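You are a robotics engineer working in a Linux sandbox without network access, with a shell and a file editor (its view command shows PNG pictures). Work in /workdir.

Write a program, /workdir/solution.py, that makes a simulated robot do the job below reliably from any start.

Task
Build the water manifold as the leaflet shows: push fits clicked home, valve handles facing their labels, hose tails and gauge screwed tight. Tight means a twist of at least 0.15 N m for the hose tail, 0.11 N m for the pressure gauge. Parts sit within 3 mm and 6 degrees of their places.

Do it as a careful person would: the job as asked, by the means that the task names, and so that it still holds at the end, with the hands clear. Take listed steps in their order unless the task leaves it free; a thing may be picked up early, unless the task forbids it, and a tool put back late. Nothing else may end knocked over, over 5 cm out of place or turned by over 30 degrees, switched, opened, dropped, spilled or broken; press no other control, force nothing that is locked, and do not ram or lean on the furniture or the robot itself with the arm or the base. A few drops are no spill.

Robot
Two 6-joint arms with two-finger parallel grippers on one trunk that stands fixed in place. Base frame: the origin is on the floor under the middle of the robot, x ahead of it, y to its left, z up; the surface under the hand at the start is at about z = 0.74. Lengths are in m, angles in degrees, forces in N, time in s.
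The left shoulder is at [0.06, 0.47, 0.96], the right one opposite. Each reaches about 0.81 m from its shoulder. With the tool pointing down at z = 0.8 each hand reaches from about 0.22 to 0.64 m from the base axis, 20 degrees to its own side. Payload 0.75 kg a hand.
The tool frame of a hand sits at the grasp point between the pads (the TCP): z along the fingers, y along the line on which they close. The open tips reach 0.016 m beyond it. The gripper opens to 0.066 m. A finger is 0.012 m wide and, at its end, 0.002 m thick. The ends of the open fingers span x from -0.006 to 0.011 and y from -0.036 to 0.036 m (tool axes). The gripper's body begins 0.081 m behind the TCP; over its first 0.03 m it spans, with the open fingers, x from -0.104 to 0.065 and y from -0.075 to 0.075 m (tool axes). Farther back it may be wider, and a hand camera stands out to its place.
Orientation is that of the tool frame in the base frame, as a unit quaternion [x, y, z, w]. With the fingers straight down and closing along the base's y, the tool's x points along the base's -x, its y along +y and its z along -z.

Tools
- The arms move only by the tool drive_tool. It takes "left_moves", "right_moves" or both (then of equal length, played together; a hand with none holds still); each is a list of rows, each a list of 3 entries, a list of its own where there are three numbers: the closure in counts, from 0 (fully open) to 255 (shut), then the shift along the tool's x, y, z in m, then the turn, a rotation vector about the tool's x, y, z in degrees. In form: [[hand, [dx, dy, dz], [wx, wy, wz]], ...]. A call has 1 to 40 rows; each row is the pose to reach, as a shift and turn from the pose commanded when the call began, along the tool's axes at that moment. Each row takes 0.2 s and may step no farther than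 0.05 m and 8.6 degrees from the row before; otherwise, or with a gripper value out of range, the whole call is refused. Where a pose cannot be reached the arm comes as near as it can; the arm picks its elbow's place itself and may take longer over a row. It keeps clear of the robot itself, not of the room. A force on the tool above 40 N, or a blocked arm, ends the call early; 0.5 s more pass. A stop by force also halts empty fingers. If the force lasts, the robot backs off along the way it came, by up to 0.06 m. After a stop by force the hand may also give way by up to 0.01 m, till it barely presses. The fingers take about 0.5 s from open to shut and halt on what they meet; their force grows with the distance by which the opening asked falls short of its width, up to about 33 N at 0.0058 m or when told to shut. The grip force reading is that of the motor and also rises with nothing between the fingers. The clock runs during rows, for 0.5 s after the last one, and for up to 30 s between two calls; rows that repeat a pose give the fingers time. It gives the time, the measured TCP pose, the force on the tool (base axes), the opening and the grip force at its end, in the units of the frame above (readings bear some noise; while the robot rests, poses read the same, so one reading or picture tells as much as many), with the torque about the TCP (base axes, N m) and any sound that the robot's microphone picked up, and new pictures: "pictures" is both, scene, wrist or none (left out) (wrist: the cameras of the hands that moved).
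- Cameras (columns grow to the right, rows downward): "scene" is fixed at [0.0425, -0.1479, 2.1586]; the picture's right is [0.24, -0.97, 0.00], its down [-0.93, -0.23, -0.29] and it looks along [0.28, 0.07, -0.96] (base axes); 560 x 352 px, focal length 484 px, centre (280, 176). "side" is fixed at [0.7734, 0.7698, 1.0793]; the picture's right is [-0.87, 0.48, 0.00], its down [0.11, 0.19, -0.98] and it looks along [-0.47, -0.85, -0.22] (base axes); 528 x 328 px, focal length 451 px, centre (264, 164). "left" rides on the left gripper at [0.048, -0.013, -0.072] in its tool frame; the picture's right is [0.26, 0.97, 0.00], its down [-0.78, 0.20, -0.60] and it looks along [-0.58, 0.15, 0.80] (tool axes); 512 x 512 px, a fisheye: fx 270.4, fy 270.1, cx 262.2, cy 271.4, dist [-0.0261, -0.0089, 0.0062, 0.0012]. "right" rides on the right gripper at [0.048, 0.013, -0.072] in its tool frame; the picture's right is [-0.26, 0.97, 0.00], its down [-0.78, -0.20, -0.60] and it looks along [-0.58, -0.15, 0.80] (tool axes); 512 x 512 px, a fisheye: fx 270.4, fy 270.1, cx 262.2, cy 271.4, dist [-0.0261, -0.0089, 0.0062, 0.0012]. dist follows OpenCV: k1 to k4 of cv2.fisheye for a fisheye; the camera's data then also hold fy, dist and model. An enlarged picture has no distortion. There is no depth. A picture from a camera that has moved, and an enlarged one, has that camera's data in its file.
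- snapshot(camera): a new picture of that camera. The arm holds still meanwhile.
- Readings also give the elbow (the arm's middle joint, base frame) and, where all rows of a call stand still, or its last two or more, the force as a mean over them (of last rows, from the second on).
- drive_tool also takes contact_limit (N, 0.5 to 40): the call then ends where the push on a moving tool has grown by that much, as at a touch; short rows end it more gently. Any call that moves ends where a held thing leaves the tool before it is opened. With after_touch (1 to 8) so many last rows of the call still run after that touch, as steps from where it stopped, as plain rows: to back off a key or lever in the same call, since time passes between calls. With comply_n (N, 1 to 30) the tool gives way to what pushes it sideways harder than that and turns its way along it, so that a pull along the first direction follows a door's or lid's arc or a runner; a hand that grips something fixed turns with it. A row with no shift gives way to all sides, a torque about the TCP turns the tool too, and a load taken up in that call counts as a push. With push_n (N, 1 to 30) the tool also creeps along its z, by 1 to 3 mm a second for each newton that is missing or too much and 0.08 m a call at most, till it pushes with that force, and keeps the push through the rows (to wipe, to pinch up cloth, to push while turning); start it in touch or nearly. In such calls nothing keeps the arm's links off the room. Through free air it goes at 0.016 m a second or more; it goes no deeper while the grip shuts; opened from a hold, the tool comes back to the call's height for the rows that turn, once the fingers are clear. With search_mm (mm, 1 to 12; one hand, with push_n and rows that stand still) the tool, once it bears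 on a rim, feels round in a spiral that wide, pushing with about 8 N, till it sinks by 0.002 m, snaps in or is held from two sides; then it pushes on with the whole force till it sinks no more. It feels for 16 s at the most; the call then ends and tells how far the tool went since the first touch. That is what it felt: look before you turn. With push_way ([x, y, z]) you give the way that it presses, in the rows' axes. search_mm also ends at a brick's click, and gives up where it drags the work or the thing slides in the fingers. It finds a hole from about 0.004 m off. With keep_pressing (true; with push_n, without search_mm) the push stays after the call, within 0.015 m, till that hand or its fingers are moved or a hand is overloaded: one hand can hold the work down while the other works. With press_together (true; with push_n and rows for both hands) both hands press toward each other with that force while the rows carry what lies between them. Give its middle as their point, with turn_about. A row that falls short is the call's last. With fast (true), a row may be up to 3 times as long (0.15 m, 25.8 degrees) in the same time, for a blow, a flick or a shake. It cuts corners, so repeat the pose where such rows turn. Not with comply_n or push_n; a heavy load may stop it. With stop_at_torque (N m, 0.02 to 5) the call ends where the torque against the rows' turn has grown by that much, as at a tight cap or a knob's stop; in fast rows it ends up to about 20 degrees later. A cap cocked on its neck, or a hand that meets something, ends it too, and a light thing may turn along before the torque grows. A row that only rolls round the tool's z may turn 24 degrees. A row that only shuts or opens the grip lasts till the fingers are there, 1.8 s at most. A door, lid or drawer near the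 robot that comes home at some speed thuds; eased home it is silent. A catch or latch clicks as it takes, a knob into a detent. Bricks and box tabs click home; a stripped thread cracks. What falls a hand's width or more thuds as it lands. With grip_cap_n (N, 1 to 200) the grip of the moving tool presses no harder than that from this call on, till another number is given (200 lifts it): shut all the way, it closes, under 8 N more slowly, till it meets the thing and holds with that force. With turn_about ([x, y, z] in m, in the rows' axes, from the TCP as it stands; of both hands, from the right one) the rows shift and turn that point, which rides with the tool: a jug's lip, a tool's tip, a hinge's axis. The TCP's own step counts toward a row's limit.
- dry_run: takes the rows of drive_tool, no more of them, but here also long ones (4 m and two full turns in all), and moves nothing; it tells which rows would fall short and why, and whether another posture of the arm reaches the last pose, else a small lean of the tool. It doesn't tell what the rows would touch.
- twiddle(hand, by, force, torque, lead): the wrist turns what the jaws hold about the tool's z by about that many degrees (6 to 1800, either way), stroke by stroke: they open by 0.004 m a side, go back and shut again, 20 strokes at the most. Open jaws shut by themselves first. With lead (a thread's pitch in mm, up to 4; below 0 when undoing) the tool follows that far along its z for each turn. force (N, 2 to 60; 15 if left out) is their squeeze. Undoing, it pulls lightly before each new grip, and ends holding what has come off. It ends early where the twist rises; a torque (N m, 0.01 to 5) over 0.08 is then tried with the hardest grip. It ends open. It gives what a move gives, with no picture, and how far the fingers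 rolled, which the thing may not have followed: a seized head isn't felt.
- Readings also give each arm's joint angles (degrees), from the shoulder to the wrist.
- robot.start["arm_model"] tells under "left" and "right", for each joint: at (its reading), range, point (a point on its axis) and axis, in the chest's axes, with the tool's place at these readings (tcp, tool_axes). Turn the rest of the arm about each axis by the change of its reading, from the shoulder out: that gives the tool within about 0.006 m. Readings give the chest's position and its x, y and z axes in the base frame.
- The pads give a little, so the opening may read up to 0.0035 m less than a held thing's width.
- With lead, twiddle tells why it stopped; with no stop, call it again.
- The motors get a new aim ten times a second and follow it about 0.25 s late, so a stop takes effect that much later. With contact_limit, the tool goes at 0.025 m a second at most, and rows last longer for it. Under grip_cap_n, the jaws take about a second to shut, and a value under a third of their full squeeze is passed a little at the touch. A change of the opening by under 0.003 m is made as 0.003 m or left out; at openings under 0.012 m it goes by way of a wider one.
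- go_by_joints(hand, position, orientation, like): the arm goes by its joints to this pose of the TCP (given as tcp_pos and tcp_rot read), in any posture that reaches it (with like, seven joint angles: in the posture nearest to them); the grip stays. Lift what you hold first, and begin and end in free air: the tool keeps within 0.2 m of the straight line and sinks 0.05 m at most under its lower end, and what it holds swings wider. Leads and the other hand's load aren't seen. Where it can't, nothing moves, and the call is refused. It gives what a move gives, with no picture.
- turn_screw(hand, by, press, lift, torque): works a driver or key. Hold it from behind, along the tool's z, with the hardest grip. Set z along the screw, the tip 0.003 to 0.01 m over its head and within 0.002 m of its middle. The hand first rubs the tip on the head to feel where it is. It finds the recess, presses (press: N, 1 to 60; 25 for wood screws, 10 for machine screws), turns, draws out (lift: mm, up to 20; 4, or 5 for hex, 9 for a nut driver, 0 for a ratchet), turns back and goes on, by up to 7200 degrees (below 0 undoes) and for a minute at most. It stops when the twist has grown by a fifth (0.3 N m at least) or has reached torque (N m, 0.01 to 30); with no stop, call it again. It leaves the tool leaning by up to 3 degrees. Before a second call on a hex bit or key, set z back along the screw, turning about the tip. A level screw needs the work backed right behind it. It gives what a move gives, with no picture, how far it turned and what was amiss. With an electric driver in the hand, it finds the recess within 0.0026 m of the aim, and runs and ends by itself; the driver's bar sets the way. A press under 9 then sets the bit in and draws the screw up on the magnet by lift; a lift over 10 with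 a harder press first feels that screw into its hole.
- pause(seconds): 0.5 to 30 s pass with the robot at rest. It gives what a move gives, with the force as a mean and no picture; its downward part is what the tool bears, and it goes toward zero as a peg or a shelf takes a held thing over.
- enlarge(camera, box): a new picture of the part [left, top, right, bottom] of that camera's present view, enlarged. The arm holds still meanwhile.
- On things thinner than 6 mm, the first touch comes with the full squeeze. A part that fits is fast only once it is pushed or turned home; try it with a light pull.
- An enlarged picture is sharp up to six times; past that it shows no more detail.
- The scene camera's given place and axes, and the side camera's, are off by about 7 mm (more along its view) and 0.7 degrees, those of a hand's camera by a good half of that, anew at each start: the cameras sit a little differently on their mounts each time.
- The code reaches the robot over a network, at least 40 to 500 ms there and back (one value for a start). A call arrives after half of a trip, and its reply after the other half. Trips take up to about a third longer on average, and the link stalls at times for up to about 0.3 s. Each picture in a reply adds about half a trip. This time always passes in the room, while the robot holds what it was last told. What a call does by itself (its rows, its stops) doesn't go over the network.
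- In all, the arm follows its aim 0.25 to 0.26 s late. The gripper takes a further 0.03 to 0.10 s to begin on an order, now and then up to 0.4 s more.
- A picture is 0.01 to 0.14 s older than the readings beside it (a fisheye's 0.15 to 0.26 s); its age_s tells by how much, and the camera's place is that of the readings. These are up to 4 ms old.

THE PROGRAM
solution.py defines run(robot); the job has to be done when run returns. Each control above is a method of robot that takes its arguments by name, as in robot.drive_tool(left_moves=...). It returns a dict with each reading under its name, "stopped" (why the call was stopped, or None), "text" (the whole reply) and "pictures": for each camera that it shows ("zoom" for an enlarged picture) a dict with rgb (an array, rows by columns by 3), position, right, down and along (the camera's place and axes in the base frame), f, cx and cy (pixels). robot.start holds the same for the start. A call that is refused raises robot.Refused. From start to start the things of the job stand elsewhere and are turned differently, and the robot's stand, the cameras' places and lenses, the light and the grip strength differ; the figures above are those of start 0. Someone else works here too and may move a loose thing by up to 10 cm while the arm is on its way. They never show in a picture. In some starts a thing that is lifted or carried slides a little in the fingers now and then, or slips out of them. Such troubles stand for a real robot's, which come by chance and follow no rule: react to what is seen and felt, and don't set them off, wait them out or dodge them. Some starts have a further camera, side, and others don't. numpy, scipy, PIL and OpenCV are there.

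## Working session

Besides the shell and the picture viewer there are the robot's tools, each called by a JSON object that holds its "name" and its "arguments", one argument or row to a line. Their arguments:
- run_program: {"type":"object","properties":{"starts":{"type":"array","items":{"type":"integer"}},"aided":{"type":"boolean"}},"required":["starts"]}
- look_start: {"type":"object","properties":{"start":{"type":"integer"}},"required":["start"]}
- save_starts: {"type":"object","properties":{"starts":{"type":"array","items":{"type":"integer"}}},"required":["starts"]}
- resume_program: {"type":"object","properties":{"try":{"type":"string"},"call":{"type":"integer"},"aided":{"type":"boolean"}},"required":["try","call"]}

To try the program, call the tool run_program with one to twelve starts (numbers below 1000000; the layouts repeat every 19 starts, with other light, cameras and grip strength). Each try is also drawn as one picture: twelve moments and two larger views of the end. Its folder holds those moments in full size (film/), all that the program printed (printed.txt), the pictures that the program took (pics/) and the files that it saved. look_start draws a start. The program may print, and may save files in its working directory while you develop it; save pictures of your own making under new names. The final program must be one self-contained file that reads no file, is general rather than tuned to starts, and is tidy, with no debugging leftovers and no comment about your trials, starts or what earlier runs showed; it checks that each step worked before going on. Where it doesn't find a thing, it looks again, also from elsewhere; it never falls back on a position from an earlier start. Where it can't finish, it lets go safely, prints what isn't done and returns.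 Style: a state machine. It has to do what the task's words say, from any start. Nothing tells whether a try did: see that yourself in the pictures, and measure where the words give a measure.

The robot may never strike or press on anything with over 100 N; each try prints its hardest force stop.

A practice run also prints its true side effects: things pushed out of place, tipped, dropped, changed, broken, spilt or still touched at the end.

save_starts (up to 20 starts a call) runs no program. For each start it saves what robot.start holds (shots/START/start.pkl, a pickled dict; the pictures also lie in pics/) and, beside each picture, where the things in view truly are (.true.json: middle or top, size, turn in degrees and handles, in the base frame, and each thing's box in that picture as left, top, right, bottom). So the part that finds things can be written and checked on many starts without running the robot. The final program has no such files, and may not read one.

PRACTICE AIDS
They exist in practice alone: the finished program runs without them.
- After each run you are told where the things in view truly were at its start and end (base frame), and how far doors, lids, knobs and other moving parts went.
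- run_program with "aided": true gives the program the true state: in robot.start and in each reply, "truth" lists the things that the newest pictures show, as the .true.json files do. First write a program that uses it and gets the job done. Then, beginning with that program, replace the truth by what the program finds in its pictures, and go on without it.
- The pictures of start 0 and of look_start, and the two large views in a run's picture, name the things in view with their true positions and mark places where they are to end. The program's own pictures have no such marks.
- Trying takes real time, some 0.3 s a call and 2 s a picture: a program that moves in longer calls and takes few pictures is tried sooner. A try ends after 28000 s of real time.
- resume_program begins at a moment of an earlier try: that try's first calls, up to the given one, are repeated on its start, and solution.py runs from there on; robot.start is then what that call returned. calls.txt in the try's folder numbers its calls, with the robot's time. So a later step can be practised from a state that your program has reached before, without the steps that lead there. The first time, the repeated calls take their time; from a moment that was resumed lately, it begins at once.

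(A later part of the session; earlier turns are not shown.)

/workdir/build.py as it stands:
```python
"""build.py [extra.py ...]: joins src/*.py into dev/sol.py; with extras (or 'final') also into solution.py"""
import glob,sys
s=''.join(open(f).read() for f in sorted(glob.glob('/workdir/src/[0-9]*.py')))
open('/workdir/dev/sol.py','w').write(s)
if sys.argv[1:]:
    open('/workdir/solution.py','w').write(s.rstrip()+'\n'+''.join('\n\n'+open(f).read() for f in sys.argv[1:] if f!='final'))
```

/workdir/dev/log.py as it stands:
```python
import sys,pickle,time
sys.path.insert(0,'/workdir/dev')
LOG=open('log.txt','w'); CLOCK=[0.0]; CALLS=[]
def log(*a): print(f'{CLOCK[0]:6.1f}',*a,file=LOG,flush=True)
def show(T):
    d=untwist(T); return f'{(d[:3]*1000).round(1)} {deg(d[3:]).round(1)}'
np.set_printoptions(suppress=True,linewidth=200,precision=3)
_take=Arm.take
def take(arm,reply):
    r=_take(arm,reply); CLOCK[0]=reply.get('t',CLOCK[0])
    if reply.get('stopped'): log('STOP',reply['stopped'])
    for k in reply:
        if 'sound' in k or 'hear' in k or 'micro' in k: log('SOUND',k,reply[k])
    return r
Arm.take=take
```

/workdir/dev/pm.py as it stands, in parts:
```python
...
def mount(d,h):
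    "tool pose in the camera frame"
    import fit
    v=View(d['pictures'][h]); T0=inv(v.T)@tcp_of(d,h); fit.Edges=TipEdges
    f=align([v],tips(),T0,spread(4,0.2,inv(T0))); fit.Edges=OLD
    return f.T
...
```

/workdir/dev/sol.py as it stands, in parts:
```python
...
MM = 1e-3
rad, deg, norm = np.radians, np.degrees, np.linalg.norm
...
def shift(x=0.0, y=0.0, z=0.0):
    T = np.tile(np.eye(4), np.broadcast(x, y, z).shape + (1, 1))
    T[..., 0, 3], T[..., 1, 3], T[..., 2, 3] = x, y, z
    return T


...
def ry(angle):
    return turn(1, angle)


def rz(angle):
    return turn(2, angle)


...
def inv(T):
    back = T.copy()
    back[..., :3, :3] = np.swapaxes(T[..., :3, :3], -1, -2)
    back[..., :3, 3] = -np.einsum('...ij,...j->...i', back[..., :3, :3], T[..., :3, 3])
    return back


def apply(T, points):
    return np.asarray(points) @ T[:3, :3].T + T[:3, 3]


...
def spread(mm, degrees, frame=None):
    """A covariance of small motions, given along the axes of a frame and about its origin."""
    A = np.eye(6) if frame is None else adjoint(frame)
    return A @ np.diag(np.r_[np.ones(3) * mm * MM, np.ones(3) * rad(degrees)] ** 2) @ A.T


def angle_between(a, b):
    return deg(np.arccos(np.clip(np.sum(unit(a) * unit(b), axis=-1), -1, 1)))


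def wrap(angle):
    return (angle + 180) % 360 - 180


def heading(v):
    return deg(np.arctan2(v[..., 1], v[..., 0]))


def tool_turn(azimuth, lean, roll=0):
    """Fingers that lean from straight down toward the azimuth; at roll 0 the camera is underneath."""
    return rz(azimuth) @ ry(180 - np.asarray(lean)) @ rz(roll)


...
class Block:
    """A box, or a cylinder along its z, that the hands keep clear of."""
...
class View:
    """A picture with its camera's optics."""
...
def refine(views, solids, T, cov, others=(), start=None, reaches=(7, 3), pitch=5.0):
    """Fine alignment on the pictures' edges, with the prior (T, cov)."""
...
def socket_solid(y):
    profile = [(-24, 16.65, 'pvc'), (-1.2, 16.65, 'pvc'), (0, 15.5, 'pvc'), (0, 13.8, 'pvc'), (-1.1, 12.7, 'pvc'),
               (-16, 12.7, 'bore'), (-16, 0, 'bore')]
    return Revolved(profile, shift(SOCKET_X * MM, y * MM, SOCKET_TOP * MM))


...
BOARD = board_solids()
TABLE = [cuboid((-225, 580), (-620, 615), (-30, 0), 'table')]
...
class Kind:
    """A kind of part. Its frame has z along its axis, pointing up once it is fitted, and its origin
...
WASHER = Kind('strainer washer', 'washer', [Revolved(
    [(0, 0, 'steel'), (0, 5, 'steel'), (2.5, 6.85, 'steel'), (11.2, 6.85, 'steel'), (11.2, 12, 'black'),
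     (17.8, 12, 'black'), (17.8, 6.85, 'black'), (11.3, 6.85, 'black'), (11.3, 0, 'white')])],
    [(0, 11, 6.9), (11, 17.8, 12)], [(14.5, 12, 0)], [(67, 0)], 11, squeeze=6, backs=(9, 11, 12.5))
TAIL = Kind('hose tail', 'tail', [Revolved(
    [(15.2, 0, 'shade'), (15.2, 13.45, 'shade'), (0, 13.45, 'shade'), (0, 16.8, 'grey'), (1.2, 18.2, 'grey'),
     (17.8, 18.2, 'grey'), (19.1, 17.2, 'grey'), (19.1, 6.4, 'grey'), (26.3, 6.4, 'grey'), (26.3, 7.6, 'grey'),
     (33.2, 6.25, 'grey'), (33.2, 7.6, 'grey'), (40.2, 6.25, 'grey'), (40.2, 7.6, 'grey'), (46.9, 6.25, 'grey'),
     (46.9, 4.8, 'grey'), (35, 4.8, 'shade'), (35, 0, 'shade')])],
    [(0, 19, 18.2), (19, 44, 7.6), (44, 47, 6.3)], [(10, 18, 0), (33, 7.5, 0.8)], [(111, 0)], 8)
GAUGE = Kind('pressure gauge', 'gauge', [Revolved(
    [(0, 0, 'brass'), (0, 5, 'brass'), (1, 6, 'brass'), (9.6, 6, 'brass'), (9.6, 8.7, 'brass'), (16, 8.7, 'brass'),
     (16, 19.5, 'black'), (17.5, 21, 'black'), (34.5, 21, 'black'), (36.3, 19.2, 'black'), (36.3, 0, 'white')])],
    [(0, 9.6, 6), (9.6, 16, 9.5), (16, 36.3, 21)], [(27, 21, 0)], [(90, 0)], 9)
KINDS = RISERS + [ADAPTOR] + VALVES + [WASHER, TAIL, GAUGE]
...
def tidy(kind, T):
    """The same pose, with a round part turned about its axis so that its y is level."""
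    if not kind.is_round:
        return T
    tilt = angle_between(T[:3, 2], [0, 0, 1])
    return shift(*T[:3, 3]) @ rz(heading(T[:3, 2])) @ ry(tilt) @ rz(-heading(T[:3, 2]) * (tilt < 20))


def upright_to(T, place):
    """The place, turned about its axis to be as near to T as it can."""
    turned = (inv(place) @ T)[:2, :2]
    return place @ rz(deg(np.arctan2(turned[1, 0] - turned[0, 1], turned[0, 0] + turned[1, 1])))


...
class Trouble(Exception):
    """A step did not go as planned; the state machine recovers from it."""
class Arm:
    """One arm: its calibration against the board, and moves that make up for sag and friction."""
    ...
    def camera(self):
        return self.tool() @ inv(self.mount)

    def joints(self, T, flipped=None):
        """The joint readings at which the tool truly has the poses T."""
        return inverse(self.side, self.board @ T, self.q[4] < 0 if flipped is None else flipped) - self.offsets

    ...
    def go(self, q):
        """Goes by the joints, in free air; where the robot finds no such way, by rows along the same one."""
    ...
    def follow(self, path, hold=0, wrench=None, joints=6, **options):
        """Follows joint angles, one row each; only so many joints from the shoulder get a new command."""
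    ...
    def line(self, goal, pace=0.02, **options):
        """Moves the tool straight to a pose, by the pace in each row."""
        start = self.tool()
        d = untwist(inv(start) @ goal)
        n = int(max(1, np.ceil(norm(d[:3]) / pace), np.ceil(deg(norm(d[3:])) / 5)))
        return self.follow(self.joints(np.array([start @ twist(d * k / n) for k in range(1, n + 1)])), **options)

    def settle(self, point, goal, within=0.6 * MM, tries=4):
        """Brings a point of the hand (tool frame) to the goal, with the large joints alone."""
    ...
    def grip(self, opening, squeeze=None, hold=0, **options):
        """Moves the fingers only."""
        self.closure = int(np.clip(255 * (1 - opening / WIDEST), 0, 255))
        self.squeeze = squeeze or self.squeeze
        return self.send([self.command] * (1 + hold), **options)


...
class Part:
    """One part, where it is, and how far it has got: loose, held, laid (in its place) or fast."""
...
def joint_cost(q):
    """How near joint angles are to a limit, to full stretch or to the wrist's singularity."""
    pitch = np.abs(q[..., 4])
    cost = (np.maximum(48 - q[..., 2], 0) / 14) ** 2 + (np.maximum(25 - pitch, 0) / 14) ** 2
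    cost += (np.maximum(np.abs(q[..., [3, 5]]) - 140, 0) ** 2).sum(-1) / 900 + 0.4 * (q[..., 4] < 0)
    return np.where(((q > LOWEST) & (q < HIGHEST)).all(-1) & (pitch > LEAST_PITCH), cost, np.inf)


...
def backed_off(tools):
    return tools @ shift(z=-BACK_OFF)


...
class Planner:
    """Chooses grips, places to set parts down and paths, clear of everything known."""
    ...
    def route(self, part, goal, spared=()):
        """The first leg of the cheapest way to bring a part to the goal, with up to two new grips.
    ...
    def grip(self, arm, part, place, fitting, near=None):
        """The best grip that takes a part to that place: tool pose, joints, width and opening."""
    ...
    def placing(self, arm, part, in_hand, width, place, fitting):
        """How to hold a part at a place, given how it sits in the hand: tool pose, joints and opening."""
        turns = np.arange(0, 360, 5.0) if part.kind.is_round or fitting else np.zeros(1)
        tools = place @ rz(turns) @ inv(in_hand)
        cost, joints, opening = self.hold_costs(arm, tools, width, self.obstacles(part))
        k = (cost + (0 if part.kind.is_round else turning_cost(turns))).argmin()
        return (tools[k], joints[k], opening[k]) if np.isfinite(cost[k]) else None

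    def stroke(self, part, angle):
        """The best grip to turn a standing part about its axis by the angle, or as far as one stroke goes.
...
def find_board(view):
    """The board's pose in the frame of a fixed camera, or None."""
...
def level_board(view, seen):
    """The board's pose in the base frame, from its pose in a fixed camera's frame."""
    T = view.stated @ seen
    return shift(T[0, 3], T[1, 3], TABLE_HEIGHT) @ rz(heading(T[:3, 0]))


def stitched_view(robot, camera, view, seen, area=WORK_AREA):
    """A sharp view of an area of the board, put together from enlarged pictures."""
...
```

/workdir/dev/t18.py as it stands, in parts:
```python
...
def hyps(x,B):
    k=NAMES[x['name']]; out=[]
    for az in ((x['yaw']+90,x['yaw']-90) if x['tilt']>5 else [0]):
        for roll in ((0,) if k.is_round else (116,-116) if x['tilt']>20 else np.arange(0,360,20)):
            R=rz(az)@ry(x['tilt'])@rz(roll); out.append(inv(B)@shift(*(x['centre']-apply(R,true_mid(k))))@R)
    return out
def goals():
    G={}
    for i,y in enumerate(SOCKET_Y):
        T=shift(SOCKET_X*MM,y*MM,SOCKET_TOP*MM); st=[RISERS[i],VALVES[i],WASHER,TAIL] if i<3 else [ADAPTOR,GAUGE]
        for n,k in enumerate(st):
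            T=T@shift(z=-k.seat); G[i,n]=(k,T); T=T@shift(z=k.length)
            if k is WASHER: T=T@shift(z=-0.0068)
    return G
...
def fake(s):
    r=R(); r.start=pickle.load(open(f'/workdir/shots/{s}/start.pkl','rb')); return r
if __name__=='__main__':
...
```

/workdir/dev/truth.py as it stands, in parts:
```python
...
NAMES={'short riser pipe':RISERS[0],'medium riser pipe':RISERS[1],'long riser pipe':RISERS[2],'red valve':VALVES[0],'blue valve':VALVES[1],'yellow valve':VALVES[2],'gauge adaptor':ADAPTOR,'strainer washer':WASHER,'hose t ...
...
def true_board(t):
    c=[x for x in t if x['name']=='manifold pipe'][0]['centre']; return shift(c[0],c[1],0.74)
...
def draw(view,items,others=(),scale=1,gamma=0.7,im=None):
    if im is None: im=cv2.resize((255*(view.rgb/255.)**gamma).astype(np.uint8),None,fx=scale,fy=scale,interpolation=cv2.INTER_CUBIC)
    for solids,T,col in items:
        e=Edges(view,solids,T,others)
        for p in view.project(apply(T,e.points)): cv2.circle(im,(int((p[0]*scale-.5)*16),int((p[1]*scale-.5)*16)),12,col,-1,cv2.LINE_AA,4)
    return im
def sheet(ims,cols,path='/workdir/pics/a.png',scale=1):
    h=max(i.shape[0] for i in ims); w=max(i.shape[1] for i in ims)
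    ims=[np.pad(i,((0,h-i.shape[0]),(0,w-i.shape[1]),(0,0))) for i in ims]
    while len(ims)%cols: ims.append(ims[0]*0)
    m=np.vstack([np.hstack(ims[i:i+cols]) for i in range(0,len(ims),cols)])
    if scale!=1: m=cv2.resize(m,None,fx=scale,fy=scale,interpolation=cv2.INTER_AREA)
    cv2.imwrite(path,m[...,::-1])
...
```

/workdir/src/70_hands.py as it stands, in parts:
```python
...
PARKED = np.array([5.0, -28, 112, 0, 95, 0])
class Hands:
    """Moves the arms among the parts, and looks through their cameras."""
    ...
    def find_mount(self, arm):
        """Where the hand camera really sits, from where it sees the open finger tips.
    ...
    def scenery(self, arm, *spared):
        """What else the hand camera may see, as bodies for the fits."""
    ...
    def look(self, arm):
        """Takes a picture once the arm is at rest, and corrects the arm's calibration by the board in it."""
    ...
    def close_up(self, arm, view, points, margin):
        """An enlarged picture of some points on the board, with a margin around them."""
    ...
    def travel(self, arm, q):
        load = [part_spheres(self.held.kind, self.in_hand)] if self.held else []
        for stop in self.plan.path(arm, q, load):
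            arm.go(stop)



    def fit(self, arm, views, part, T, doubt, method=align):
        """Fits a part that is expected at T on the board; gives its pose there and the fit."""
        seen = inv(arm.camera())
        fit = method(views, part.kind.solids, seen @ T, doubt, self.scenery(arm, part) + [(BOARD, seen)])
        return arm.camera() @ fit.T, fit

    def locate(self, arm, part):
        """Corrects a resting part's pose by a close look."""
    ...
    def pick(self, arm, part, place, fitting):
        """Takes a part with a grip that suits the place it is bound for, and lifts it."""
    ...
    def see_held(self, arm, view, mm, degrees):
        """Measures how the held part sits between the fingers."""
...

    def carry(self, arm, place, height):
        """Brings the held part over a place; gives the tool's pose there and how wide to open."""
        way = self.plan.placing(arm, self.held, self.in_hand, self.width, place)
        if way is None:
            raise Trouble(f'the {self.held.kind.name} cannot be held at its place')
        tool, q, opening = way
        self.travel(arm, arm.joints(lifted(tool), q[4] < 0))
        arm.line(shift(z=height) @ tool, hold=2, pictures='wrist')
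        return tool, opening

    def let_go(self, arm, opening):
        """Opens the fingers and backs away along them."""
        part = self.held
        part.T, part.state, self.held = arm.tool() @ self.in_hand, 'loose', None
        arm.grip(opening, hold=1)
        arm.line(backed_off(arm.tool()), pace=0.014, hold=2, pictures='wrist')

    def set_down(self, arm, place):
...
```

```bash
cd /workdir && python - <<'EOF'
p='src/70_hands.py'; s=open(p).read()
s=s.replace("""    def carry(self, arm, place, height):""","""    def carry(self, arm, place, height, fitting=False):""")
s=s.replace("self.plan.placing(arm, self.held, self.in_hand, self.width, place)","self.plan.placing(arm, self.held, self.in_hand, self.width, place, fitting)")
open(p,'w').write(s)
p='dev/t18.py'; s=open(p).read()
s=s.replace("""T=T@shift(z=-k.seat); G[i,n]=(k,T);""","""T=T@shift(z=-k.seat); G[i,n]=(k,T@shift(z=0.0045*(k is WASHER)));""")
open(p,'w').write(s)
p='dev/log.py'; s=open(p).read()
a=s.index("    for k in reply:"); b=s.index("    return r")
s=s[:a]+"""    for line in reply.get('text','').splitlines():
        if not line.startswith(('t:','left_','right_','chest','left ','right ','truth')) and line.strip() and line not in SAID: log('  TEXT',line[:300]); SAID.append(line); del SAID[:-1]
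"""+s[b:]
s=s.replace("CALLS=[]","CALLS=[]; SAID=[]")
open(p,'w').write(s)
EOF
cat > dev/x4.py <<'EOF'
def setup(robot):
    import truth,t18
    arms=[Arm(robot,s,shift(0.49,0,0.74)) for s in('left','right')]
    for a in arms: a.go(PARKED)
    rep=robot.snapshot(camera='scene'); view=View(rep['pictures']['scene']); seen=find_board(view); B=level_board(view,seen)
    big=stitched_view(robot,'scene',view,seen)
    plan=Planner(arms); H=Hands(robot,arms,plan); plan.leaflet=[Block(shift(0.19,0,0)@ry(28)@shift(0.01,0,0.15),[0.01,0.34,0.15])]
    tr=robot.start['truth']; TB=truth.true_board(tr); own={k.name:k for k in KINDS}
    tr=rep['truth']
    for x in tr:
        if x['name'] in truth.NAMES:
            k=own[truth.NAMES[x['name']].name]; hs=t18.hyps(x,TB)
            sc=[refine([big],k.solids,seen@T,spread(1,2,shift(*k.middle)),[(BOARD,seen),(TABLE,seen)],pitch=3) for T in hs]
            plan.parts.append(Part(k,tidy(k,hs[int(np.argmax([f.share for f in sc]))])))
    for a,s in zip(arms,(1,-1)):
        a.board=B
        H.travel(a,a.joints(shift(-0.12,s*0.2,0.16)@tool_turn(-s*20,15),False)); H.find_mount(a); H.look(a)
        for T in (shift(-0.03,s*0.1,0.17)@tool_turn(-s*10,45),shift(-0.05,s*0.2,0.15)@tool_turn(-s*70,25)):
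            q=a.joints(T,False)
            if np.isfinite(joint_cost(q)): H.travel(a,q); H.look(a)
        log(a.side,a.offsets.round(2),(a.board-TB)[:3,3]*1000)
        H.travel(a,PARKED)
    G={key:(own[k.name],T) for key,(k,T) in t18.goals().items()}
    return arms,plan,H,G,TB

def tell(reply,TB,part,what=''):
    import truth
    for x in reply.get('truth',[]):
        if x['name']=='manifold pipe' or (x['name'] in truth.NAMES and norm(apply(inv(TB),x['centre'])-part.middle)<0.06):
            what+=f" | {x['name'].split()[-1]} {(apply(inv(TB),x['centre'])*1000).round()} y{x['yaw']} t{x.get('tilt')}"
    log('  truth',what)
def state(arm,H,goal,t):
    T=arm.tool()@H.in_hand; log('   ',t,show(inv(shift(*goal[:3,3]))@T@inv(goal)@shift(*goal[:3,3])),'F',arm.force.round(1),'T',arm.torque.round(2))
    return T[2,3]-goal[2,3]
def down(arm,at,F): return np.r_[0,0,-F,np.cross(at-arm.tool()[:3,3],[0,0,-F])]
def insert(H,arm,goal,below,forces,TB):
    part=H.held; k=part.kind; seat=k.seat-0.0045*(k is WASHER)
    tool,opening=H.carry(arm,goal,seat+0.008,True)
    view=H.look(arm); H.see_held(arm,view,1.5,3)
    mouth=goal[:3,3]+[0,0,seat]
    close=H.close_up(arm,view,mouth-[0,0,0.005],0.028); seen=inv(arm.camera())
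    if below is None:
        sock=[socket_solid(mouth[1]*1000)]
        f=refine([close],sock,seen,spread(1,0.1,shift(*mouth)),H.scenery(arm)+[(BOARD,seen)]); D=arm.camera()@f.T
        PICS.append(dict(zoom=close,solids=sock,T=f.T,others=H.scenery(arm)+[(BOARD,seen)],held=(k.solids,arm.mount@H.in_hand)))
    else:
        T,f=H.fit(arm,[close],below,below.T,spread(1,0.3,inv(below.T)@shift(*mouth)),refine); D=T@inv(below.T)
        PICS.append(dict(zoom=close,solids=below.kind.solids,T=f.T,others=H.scenery(arm,below)+[(BOARD,seen)],held=(k.solids,arm.mount@H.in_hand)))
    log('   mouth',round(f.share,2),round(f.count),show(shift(*-mouth)@D@shift(*mouth)))
    d=apply(D,mouth)-mouth; goal=shift(*d)@goal; mouth=mouth+d
    goal=upright_to(tool@H.in_hand,goal)
    tool=goal@inv(H.in_hand); tip=H.in_hand[:3,3]
    state(arm,H,goal,'hover')
    arm.line(shift(z=seat+0.003)@tool,pace=0.004); state(arm,H,goal,'near')
    arm.settle(tip,mouth+[0,0,0.002],0.7*MM,2); state(arm,H,goal,'settled')
    for d in (0.002,min(0.006,seat)):
        arm.follow([arm.joints(shift(z=seat-d)@tool)]); h=state(arm,H,goal,f'depth {d}')
    for F in forces:
        r=arm.follow([arm.joints(shift(z=max(h-0.003,0))@tool)],wrench=down(arm,mouth,F),hold=1); h=state(arm,H,goal,f'push {F}')
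        if 'click' in r['text']: break
    arm.follow([arm.joints(shift(z=h)@tool)]); state(arm,H,goal,'relaxed')
    H.let_go(arm,opening); tell(arm.reply,TB,part); H.locate(arm,part); log('final',(part.T-goal)[:3,3]*1000,heading(part.T[:3,0]).round(1))
    part.state='fast'
def arc(arm,T,tool,a0,a1,**kw):
    n=int(np.ceil(abs(a1-a0)/6)); 
    return arm.follow(arm.joints(T@rz(np.linspace(a0,a1,n+1)[1:])@inv(T)@tool),**kw)
def take_standing(H,arms,part,angle):
    st=H.plan.stroke(part,angle)
    if st is None: raise Trouble('no stroke')
    arm,tool,q,width,opening,a=st
    for b in arms:
        if b is not arm and np.abs(b.q-PARKED).max()>5: H.travel(b,PARKED)
    held=inv(part.T)@tool; T0=part.T
    H.travel(arm,arm.joints(backed_off(tool),q[4]<0)); arm.grip(opening,200,hold=1,pictures='wrist'); H.locate(arm,part)
    T=upright_to(T0 if part.kind.is_round else part.T,shift(*part.middle)@shift(*-part.kind.middle)); tool=T@held
    arm.line(tool@shift(z=-0.03)); arm.line(tool,pace=0.012); miss=arm.settle(np.zeros(3),tool[:3,3],MM,2)
    log('  stroke',arm.side,'lean',angle_between(tool[:3,2],[0,0,-1]).round(),'w',width,'a',a,'miss',(miss*1000).round(1),q.round())
    return arm,T,tool,width,opening,a
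def turn_valve(H,arms,part,TB,goal):
    for n in range(4):
        ang=-wrap(heading(part.T[:3,0])); last=abs(ang)<3
        arm,T,tool,width,opening,a=take_standing(H,arms,part,ang)
        arm.grip(0,200,hold=1); H.held,H.in_hand=part,inv(tool)@T; state(arm,H,T,'gripped')
        ang=-wrap(heading(part.T[:3,0])); 
        if abs(ang-a)<15: a=ang; last=True
        arc(arm,T,tool,0,a,stop_at_torque=1.0); state(arm,H,T@rz(a),f'turned {a:.0f}')
        if last:
            G=T@rz(a); t2=G@inv(H.in_hand); h=0
            for F in (8,14,20,26,32):
                r=arm.follow([arm.joints(shift(z=h-0.002)@t2)],wrench=down(arm,G[:3,3],F),hold=1); h=state(arm,H,G,f'push {F}')
                if 'click' in r['text']: break
            arm.follow([arm.joints(shift(z=h)@t2)])
        H.let_go(arm,opening); tell(arm.reply,TB,part); H.locate(arm,part); log('final',(part.T-goal)[:3,3]*1000,heading(part.T[:3,0]).round(1)); part.state='fast'
        if last: break
def screw(H,arms,part,TB,limit):
    arm,T,tool,width,opening,a=take_standing(H,arms,part,-1080); total=0; stops=0
    while total<2600 and stops<3:
        arm.grip(0,20,hold=1); H.held,H.in_hand=part,inv(tool)@T; t0=arm.torque[2]; f0=arm.force
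        r=arc(arm,T,tool,0,a,wrench=down(arm,T[:3,3],3),stop_at_torque=limit); D=inv(T)@arm.tool()@inv(tool)@T
        got=heading(D[:3,0]); got=a+wrap(got-a); total-=got; stops+=bool(r['stopped'])
        msg=f'total {total:.0f} got {got:.0f} d{(D[:3,3]*1000).round(1)} tz {t0:.2f} {arm.torque[2]:.2f} F {f0.round()} {arm.force.round()} op {arm.opening}'
        H.held=None; arm.grip(opening,200); arc(arm,T,tool,got,0,hold=2,pictures='wrist'); tell(arm.reply,TB,part,msg)
        view=H.look(arm); close=H.close_up(arm,view,part.middle,part.kind.size); 
        T2,f=H.fit(arm,[close],part,T,spread([1,1,2],[1,1,0.1]),refine); log('      seen',round(f.share,2),show(inv(T)@T2),round(T2[2,3]*1000,1))
        SCREW.append(close.rgb)
        if f.share>0.4: d=shift(z=T2[2,3]-T[2,3]); T=d@T; tool=d@tool; part.T=T
    arm.line(backed_off(arm.tool()),pace=0.014)
PICS=[]; SCREW=[]
def run(robot):
    import traceback,truth
    t0=time.process_time(); arms,plan,H,G,TB=setup(robot); done={}
    try:
      for n,key in enumerate([(0,0),(1,0),(2,0),(3,0),(0,1),(1,1),(2,1),(0,2),(1,2),(2,2),(2,3),(1,3),(0,3),(3,1)]):
        k,goal=G[key]; c=[p for p in plan.parts if p.kind is k and p.state=='loose']
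        if not c or (key[1] and (key[0],key[1]-1) not in done): continue
        p=min(c,key=lambda p:norm(p.middle-goal[:3,3])); below=done.get((key[0],key[1]-1-(k is TAIL)))
        if below: goal=shift(z=below.T[2,3]+below.kind.length-k.seat-goal[2,3]+0.0045*(k is WASHER))@goal
        arm=None
        try:
            for leg in range(3):
                cost,arm,place=plan.route(p,goal); log('==',k.name,round(cost,1),arm and arm.side,place is goal)
                if arm is None: break
                for a in arms:
                    if a is not arm and np.abs(a.q-PARKED).max()>5: H.travel(a,PARKED)
                H.pick(arm,p,place,place is goal)
                if place is goal:
                    forces={'riser':(5,10,15,20,26,32),'adaptor':(5,10,15,20,26,32),'valve':(5,10,15,20,26,32) if key[0]==1 else (4,7),'washer':(),'tail':(3,6),'gauge':(3,6)}[k.family]
                    insert(H,arm,goal,below,forces,TB); done[key]=p
                    if k.family=='valve': turn_valve(H,arms,p,TB,goal)
                    if k is WASHER: p.kind=Kind('w','washer',k.solids,[(0,11,6.9),(11,17.8,12)],[(14.5,12,0)],[],11); p.kind.blocks=[]
                    if k in(TAIL,GAUGE): screw(H,arms,p,TB,(0.15,0.25,0.4,0.15)[key[0]])
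                    break
                H.set_down(arm,place)
        except Trouble as e:
            log('TROUBLE',e); p.state='lost'
            for arm in arms:
                if np.abs(arm.q-PARKED).max()>5:
                    H.held=None; arm.grip(0.06,200); arm.line(backed_off(arm.tool())); H.travel(arm,PARKED)
      for a in arms: H.travel(a,PARKED)
    except Exception: log(traceback.format_exc())
    log('cpu',time.process_time()-t0)
    truth.sheet([truth.draw(p['zoom'],[(p['solids'],p['T'],(0,255,0)),(*p['held'],(0,255,255))],p['others']) for p in PICS],5,'fits.png',0.7)
    if SCREW: truth.sheet(SCREW,10,'screw.png',0.35)
EOF
python build.py dev/log.py dev/x4.py; cd dev; python t18.py 3 | grep washer
```

```text
strainer washer [ -92. -115.   21.]  | l c4.2 lean15 goal 0.4s
strainer washer [-135. -321.   21.]  | r c9.0 lean0 up 1.0s | l c4.2 lean15 goal 0.4s
strainer washer [-134. -375.   21.]  | r c9.8 lean0 up 0.8s | l c4.9 lean30 goal 0.3s
```

{"name": "run_program", "arguments": {
  "starts": [2,3,4,5,8],
  "aided": true
}}

```text
start 2: the program ran to its end; ended at 460 s after 280 calls; force stops 0; side effects: none; picture: runs/018_start2/film.png
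truly, at the start (base frame, m): strainer washer middle [0.593, -0.269, 0.761], turned 94.0 degrees; strainer washer middle [0.418, -0.4, 0.761], turned 114.0 degrees; strainer washer middle [0.354, -0.437, 0.761], turned 116.0 degrees; short riser pipe middle [0.564, 0.342, 0.764], turned 43.0 degrees; red valve middle [0.48, 0.325, 0.768], turned 5.0 degrees; hose tail middle [0.291, -0.122, 0.767], turned 136.0 degrees; medium riser pipe middle [0.477, 0.177, 0.788], turned 72.0 degrees; blue valve middle [0.357, 0.311, 0.768], turned 154.0 degrees; hose tail middle [0.383, -0.172, 0.767], turned -39.0 degrees; long riser pipe middle [0.361, -0.038, 0.765], turned 177.0 degrees; yellow valve middle [0.315, 0.223, 0.768], turned 5.0 degrees; hose tail middle [0.357, -0.223, 0.767], turned 119.0 degrees; gauge adaptor middle [0.392, -0.326, 0.774], turned -15.0 degrees; pressure gauge middle [0.649, -0.301, 0.758], turned -126.0 degrees; manifold pipe middle [0.465, -0.04, 0.786], turned -90.0 degrees; manifold work board middle [0.445, -0.04, 0.752], turned -90.0 degrees
truly, at the end (base frame, m): strainer washer middle [0.592, -0.268, 0.761], turned 95.0 degrees; strainer washer middle [0.418, -0.4, 0.761], turned 114.0 degrees; strainer washer middle [0.354, -0.437, 0.761], turned 116.0 degrees; short riser pipe middle [0.566, 0.341, 0.765], turned 44.0 degrees; red valve middle [0.48, 0.325, 0.768], turned 5.0 degrees; hose tail middle [0.292, -0.121, 0.767], turned 136.0 degrees; medium riser pipe middle [0.477, 0.003, 0.838], turned 71.0 degrees; blue valve middle [0.469, 0.002, 0.888], turned -89.0 degrees; hose tail middle [0.383, -0.172, 0.767], turned -39.0 degrees; long riser pipe middle [0.477, -0.082, 0.848], turned 153.0 degrees; yellow valve middle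 [0.315, 0.223, 0.768], turned 5.0 degrees; hose tail middle [0.357, -0.223, 0.767], turned 119.0 degrees; gauge adaptor middle [0.477, -0.167, 0.824], turned -46.0 degrees; pressure gauge middle [0.479, -0.166, 0.857], turned -94.0 degrees

start 3: the program ran to its end; ended at 602 s after 319 calls; force stops 0; side effects: none; picture: runs/018_start3/film.png
truly, at the start (base frame, m): strainer washer middle [0.423, -0.005, 0.761], turned 86.0 degrees; strainer washer middle [0.38, -0.211, 0.761], turned 147.0 degrees; strainer washer middle [0.381, -0.265, 0.761], turned 145.0 degrees; short riser pipe middle [0.552, 0.406, 0.765], turned -85.0 degrees; red valve middle [0.346, 0.393, 0.768], turned 85.0 degrees; hose tail middle [0.327, 0.295, 0.759], turned -100.0 degrees; medium riser pipe middle [0.504, 0.414, 0.788], turned 40.0 degrees; blue valve middle [0.391, 0.504, 0.768], turned -25.0 degrees; hose tail middle [0.323, -0.048, 0.762], turned 167.0 degrees; long riser pipe middle [0.529, 0.484, 0.764], turned -26.0 degrees; yellow valve middle [0.425, 0.4, 0.771], turned -107.0 degrees; hose tail middle [0.351, 0.057, 0.767], turned -133.0 degrees; gauge adaptor middle [0.37, -0.147, 0.769], turned 22.0 degrees; pressure gauge middle [0.524, -0.264, 0.77], turned -89.0 degrees; manifold pipe middle [0.515, 0.11, 0.786], turned -90.0 degrees; manifold work board middle [0.495, 0.11, 0.752], turned -90.0 degrees
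truly, at the end (base frame, m): strainer washer middle [0.423, -0.006, 0.761], turned 84.0 degrees; strainer washer middle [0.38, -0.211, 0.761], turned 147.0 degrees; strainer washer middle [0.381, -0.265, 0.761], turned 145.0 degrees; short riser pipe middle [0.553, 0.406, 0.765], turned -85.0 degrees; red valve middle [0.346, 0.393, 0.768], turned 85.0 degrees; hose tail middle [0.326, 0.295, 0.759], turned -100.0 degrees; medium riser pipe middle [0.527, 0.152, 0.839], turned 44.0 degrees; blue valve middle [0.392, 0.504, 0.768], turned -23.0 degrees; hose tail middle [0.322, -0.051, 0.761], turned 180.0 degrees; long riser pipe middle [0.527, 0.067, 0.847], turned 175.0 degrees; yellow valve middle [0.518, 0.07, 0.912], turned -92.0 degrees; hose tail middle [0.351, 0.057, 0.767], turned -133.0 degrees; gauge adaptor middle [0.527, -0.018, 0.824], turned 71.0 degrees; pressure gauge middle [0.526, -0.019, 0.857], turned 172.0 degrees

start 4: the program ran to its end; ended at 209 s after 165 calls; force stops 0; side effects: none; picture: runs/018_start4/film.png
truly, at the start (base frame, m): strainer washer middle [0.466, -0.378, 0.761], turned -83.0 degrees; strainer washer middle [0.613, -0.156, 0.761], turned -31.0 degrees; strainer washer middle [0.541, -0.212, 0.762], turned 64.0 degrees; short riser pipe middle [0.512, 0.458, 0.753], turned -64.0 degrees; red valve middle [0.677, 0.3, 0.763], turned -1.0 degrees; hose tail middle [0.427, 0.117, 0.767], turned 20.0 degrees; medium riser pipe middle [0.346, 0.209, 0.765], turned 163.0 degrees; blue valve middle [0.633, 0.436, 0.756], turned 89.0 degrees; hose tail middle [0.374, -0.064, 0.767], turned -120.0 degrees; long riser pipe middle [0.402, 0.275, 0.764], turned -59.0 degrees; yellow valve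 middle [0.629, 0.136, 0.768], turned 82.0 degrees; hose tail middle [0.378, -0.318, 0.767], turned -5.0 degrees; gauge adaptor middle [0.413, -0.19, 0.769], turned 165.0 degrees; pressure gauge middle [0.543, -0.366, 0.772], turned -180.0 degrees; manifold pipe middle [0.515, 0.01, 0.786], turned -90.0 degrees; manifold work board middle [0.495, 0.01, 0.752], turned -90.0 degrees
truly, at the end (base frame, m): strainer washer middle [0.466, -0.378, 0.761], turned -83.0 degrees; strainer washer middle [0.613, -0.156, 0.761], turned -31.0 degrees; strainer washer middle [0.541, -0.212, 0.762], turned 64.0 degrees; short riser pipe middle [0.525, 0.137, 0.83], turned -120.0 degrees; red valve middle [0.52, 0.134, 0.885], turned 143.0 degrees; hose tail middle [0.427, 0.117, 0.767], turned 20.0 degrees; medium riser pipe middle [0.527, 0.053, 0.838], turned 164.0 degrees; blue valve middle [0.637, 0.458, 0.768], turned 102.0 degrees; hose tail middle [0.374, -0.064, 0.767], turned -120.0 degrees; long riser pipe middle [0.527, -0.032, 0.847], turned -174.0 degrees; yellow valve middle [0.629, 0.136, 0.768], turned 82.0 degrees; hose tail middle [0.378, -0.318, 0.767], turned -5.0 degrees; gauge adaptor middle [0.402, -0.212, 0.769], turned 169.0 degrees; pressure gauge middle [0.543, -0.366, 0.772], turned -180.0 degrees

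start 5: the program ran to its end; ended at 336 s after 215 calls; force stops 0; side effects: none; picture: runs/018_start5/film.png
truly, at the start (base frame, m): strainer washer middle [0.36, -0.023, 0.761], turned -58.0 degrees; strainer washer middle [0.335, -0.075, 0.761], turned -127.0 degrees; strainer washer middle [0.335, -0.261, 0.761], turned 11.0 degrees; short riser pipe middle [0.293, 0.152, 0.764], turned 22.0 degrees; red valve middle [0.324, 0.372, 0.768], turned 31.0 degrees; hose tail middle [0.322, -0.177, 0.767], turned 17.0 degrees; medium riser pipe middle [0.371, 0.068, 0.764], turned -108.0 degrees; blue valve middle [0.345, 0.276, 0.768], turned -180.0 degrees; hose tail middle [0.289, -0.033, 0.767], turned -42.0 degrees; long riser pipe middle [0.556, 0.441, 0.764], turned -4.0 degrees; yellow valve middle [0.586, 0.19, 0.768], turned -100.0 degrees; hose tail middle [0.295, 0.025, 0.767], turned -92.0 degrees; gauge adaptor middle [0.386, -0.305, 0.769], turned -87.0 degrees; pressure gauge middle [0.478, -0.228, 0.771], turned 80.0 degrees; manifold pipe middle [0.465, 0.06, 0.786], turned -90.0 degrees; manifold work board middle [0.445, 0.06, 0.752], turned -90.0 degrees
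truly, at the end (base frame, m): strainer washer middle [0.359, -0.024, 0.761], turned -63.0 degrees; strainer washer middle [0.335, -0.075, 0.761], turned -127.0 degrees; strainer washer middle [0.335, -0.261, 0.761], turned 11.0 degrees; short riser pipe middle [0.293, 0.152, 0.765], turned 22.0 degrees; red valve middle [0.324, 0.372, 0.768], turned 31.0 degrees; hose tail middle [0.321, -0.174, 0.767], turned 48.0 degrees; medium riser pipe middle [0.477, 0.103, 0.838], turned -165.0 degrees; blue valve middle [0.469, 0.103, 0.887], turned -89.0 degrees; hose tail middle [0.272, -0.063, 0.759], turned -92.0 degrees; long riser pipe middle [0.477, 0.018, 0.848], turned -165.0 degrees; yellow valve middle [0.516, 0.314, 0.78], turned -164.0 degrees; hose tail middle [0.299, 0.025, 0.767], turned -61.0 degrees; gauge adaptor middle [0.477, -0.067, 0.824], turned -74.0 degrees; pressure gauge middle [0.479, -0.228, 0.771], turned 80.0 degrees

start 8: the program ran to its end; ended at 429 s after 260 calls; force stops 0; side effects: none; picture: runs/018_start8/film.png
truly, at the start (base frame, m): strainer washer middle [0.572, -0.154, 0.761], turned -112.0 degrees; strainer washer middle [0.29, -0.2, 0.761], turned 153.0 degrees; strainer washer middle [0.271, -0.12, 0.75], turned -146.0 degrees; short riser pipe middle [0.605, 0.258, 0.764], turned -33.0 degrees; red valve middle [0.329, 0.19, 0.768], turned 10.0 degrees; hose tail middle [0.288, 0.06, 0.767], turned -101.0 degrees; medium riser pipe middle [0.577, 0.092, 0.765], turned -47.0 degrees; blue valve middle [0.318, 0.319, 0.768], turned -22.0 degrees; hose tail middle [0.29, -0.038, 0.767], turned 169.0 degrees; long riser pipe middle [0.632, 0.175, 0.76], turned -149.0 degrees; yellow valve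 middle [0.473, 0.422, 0.761], turned 102.0 degrees; hose tail middle [0.358, -0.288, 0.767], turned 44.0 degrees; gauge adaptor middle [0.358, -0.193, 0.769], turned 105.0 degrees; pressure gauge middle [0.573, -0.305, 0.77], turned 108.0 degrees; manifold pipe middle [0.465, 0.01, 0.786], turned -90.0 degrees; manifold work board middle [0.445, 0.01, 0.752], turned -90.0 degrees
truly, at the end (base frame, m): strainer washer middle [0.345, 0.018, 0.761], turned -127.0 degrees; strainer washer middle [0.29, -0.2, 0.761], turned 153.0 degrees; strainer washer middle [0.271, -0.12, 0.75], turned -146.0 degrees; short riser pipe middle [0.477, 0.138, 0.829], turned -134.0 degrees; red valve middle [0.468, 0.138, 0.87], turned -90.0 degrees; hose tail middle [0.288, 0.06, 0.767], turned -101.0 degrees; medium riser pipe middle [0.58, 0.09, 0.765], turned -48.0 degrees; blue valve middle [0.319, 0.319, 0.768], turned -22.0 degrees; hose tail middle [0.29, -0.038, 0.767], turned 169.0 degrees; long riser pipe middle [0.633, 0.175, 0.76], turned -147.0 degrees; yellow valve middle [0.473, 0.422, 0.761], turned 102.0 degrees; hose tail middle [0.358, -0.288, 0.767], turned 44.0 degrees; gauge adaptor middle [0.477, -0.117, 0.824], turned -116.0 degrees; pressure gauge middle [0.477, -0.116, 0.857], turned -33.0 degrees
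```

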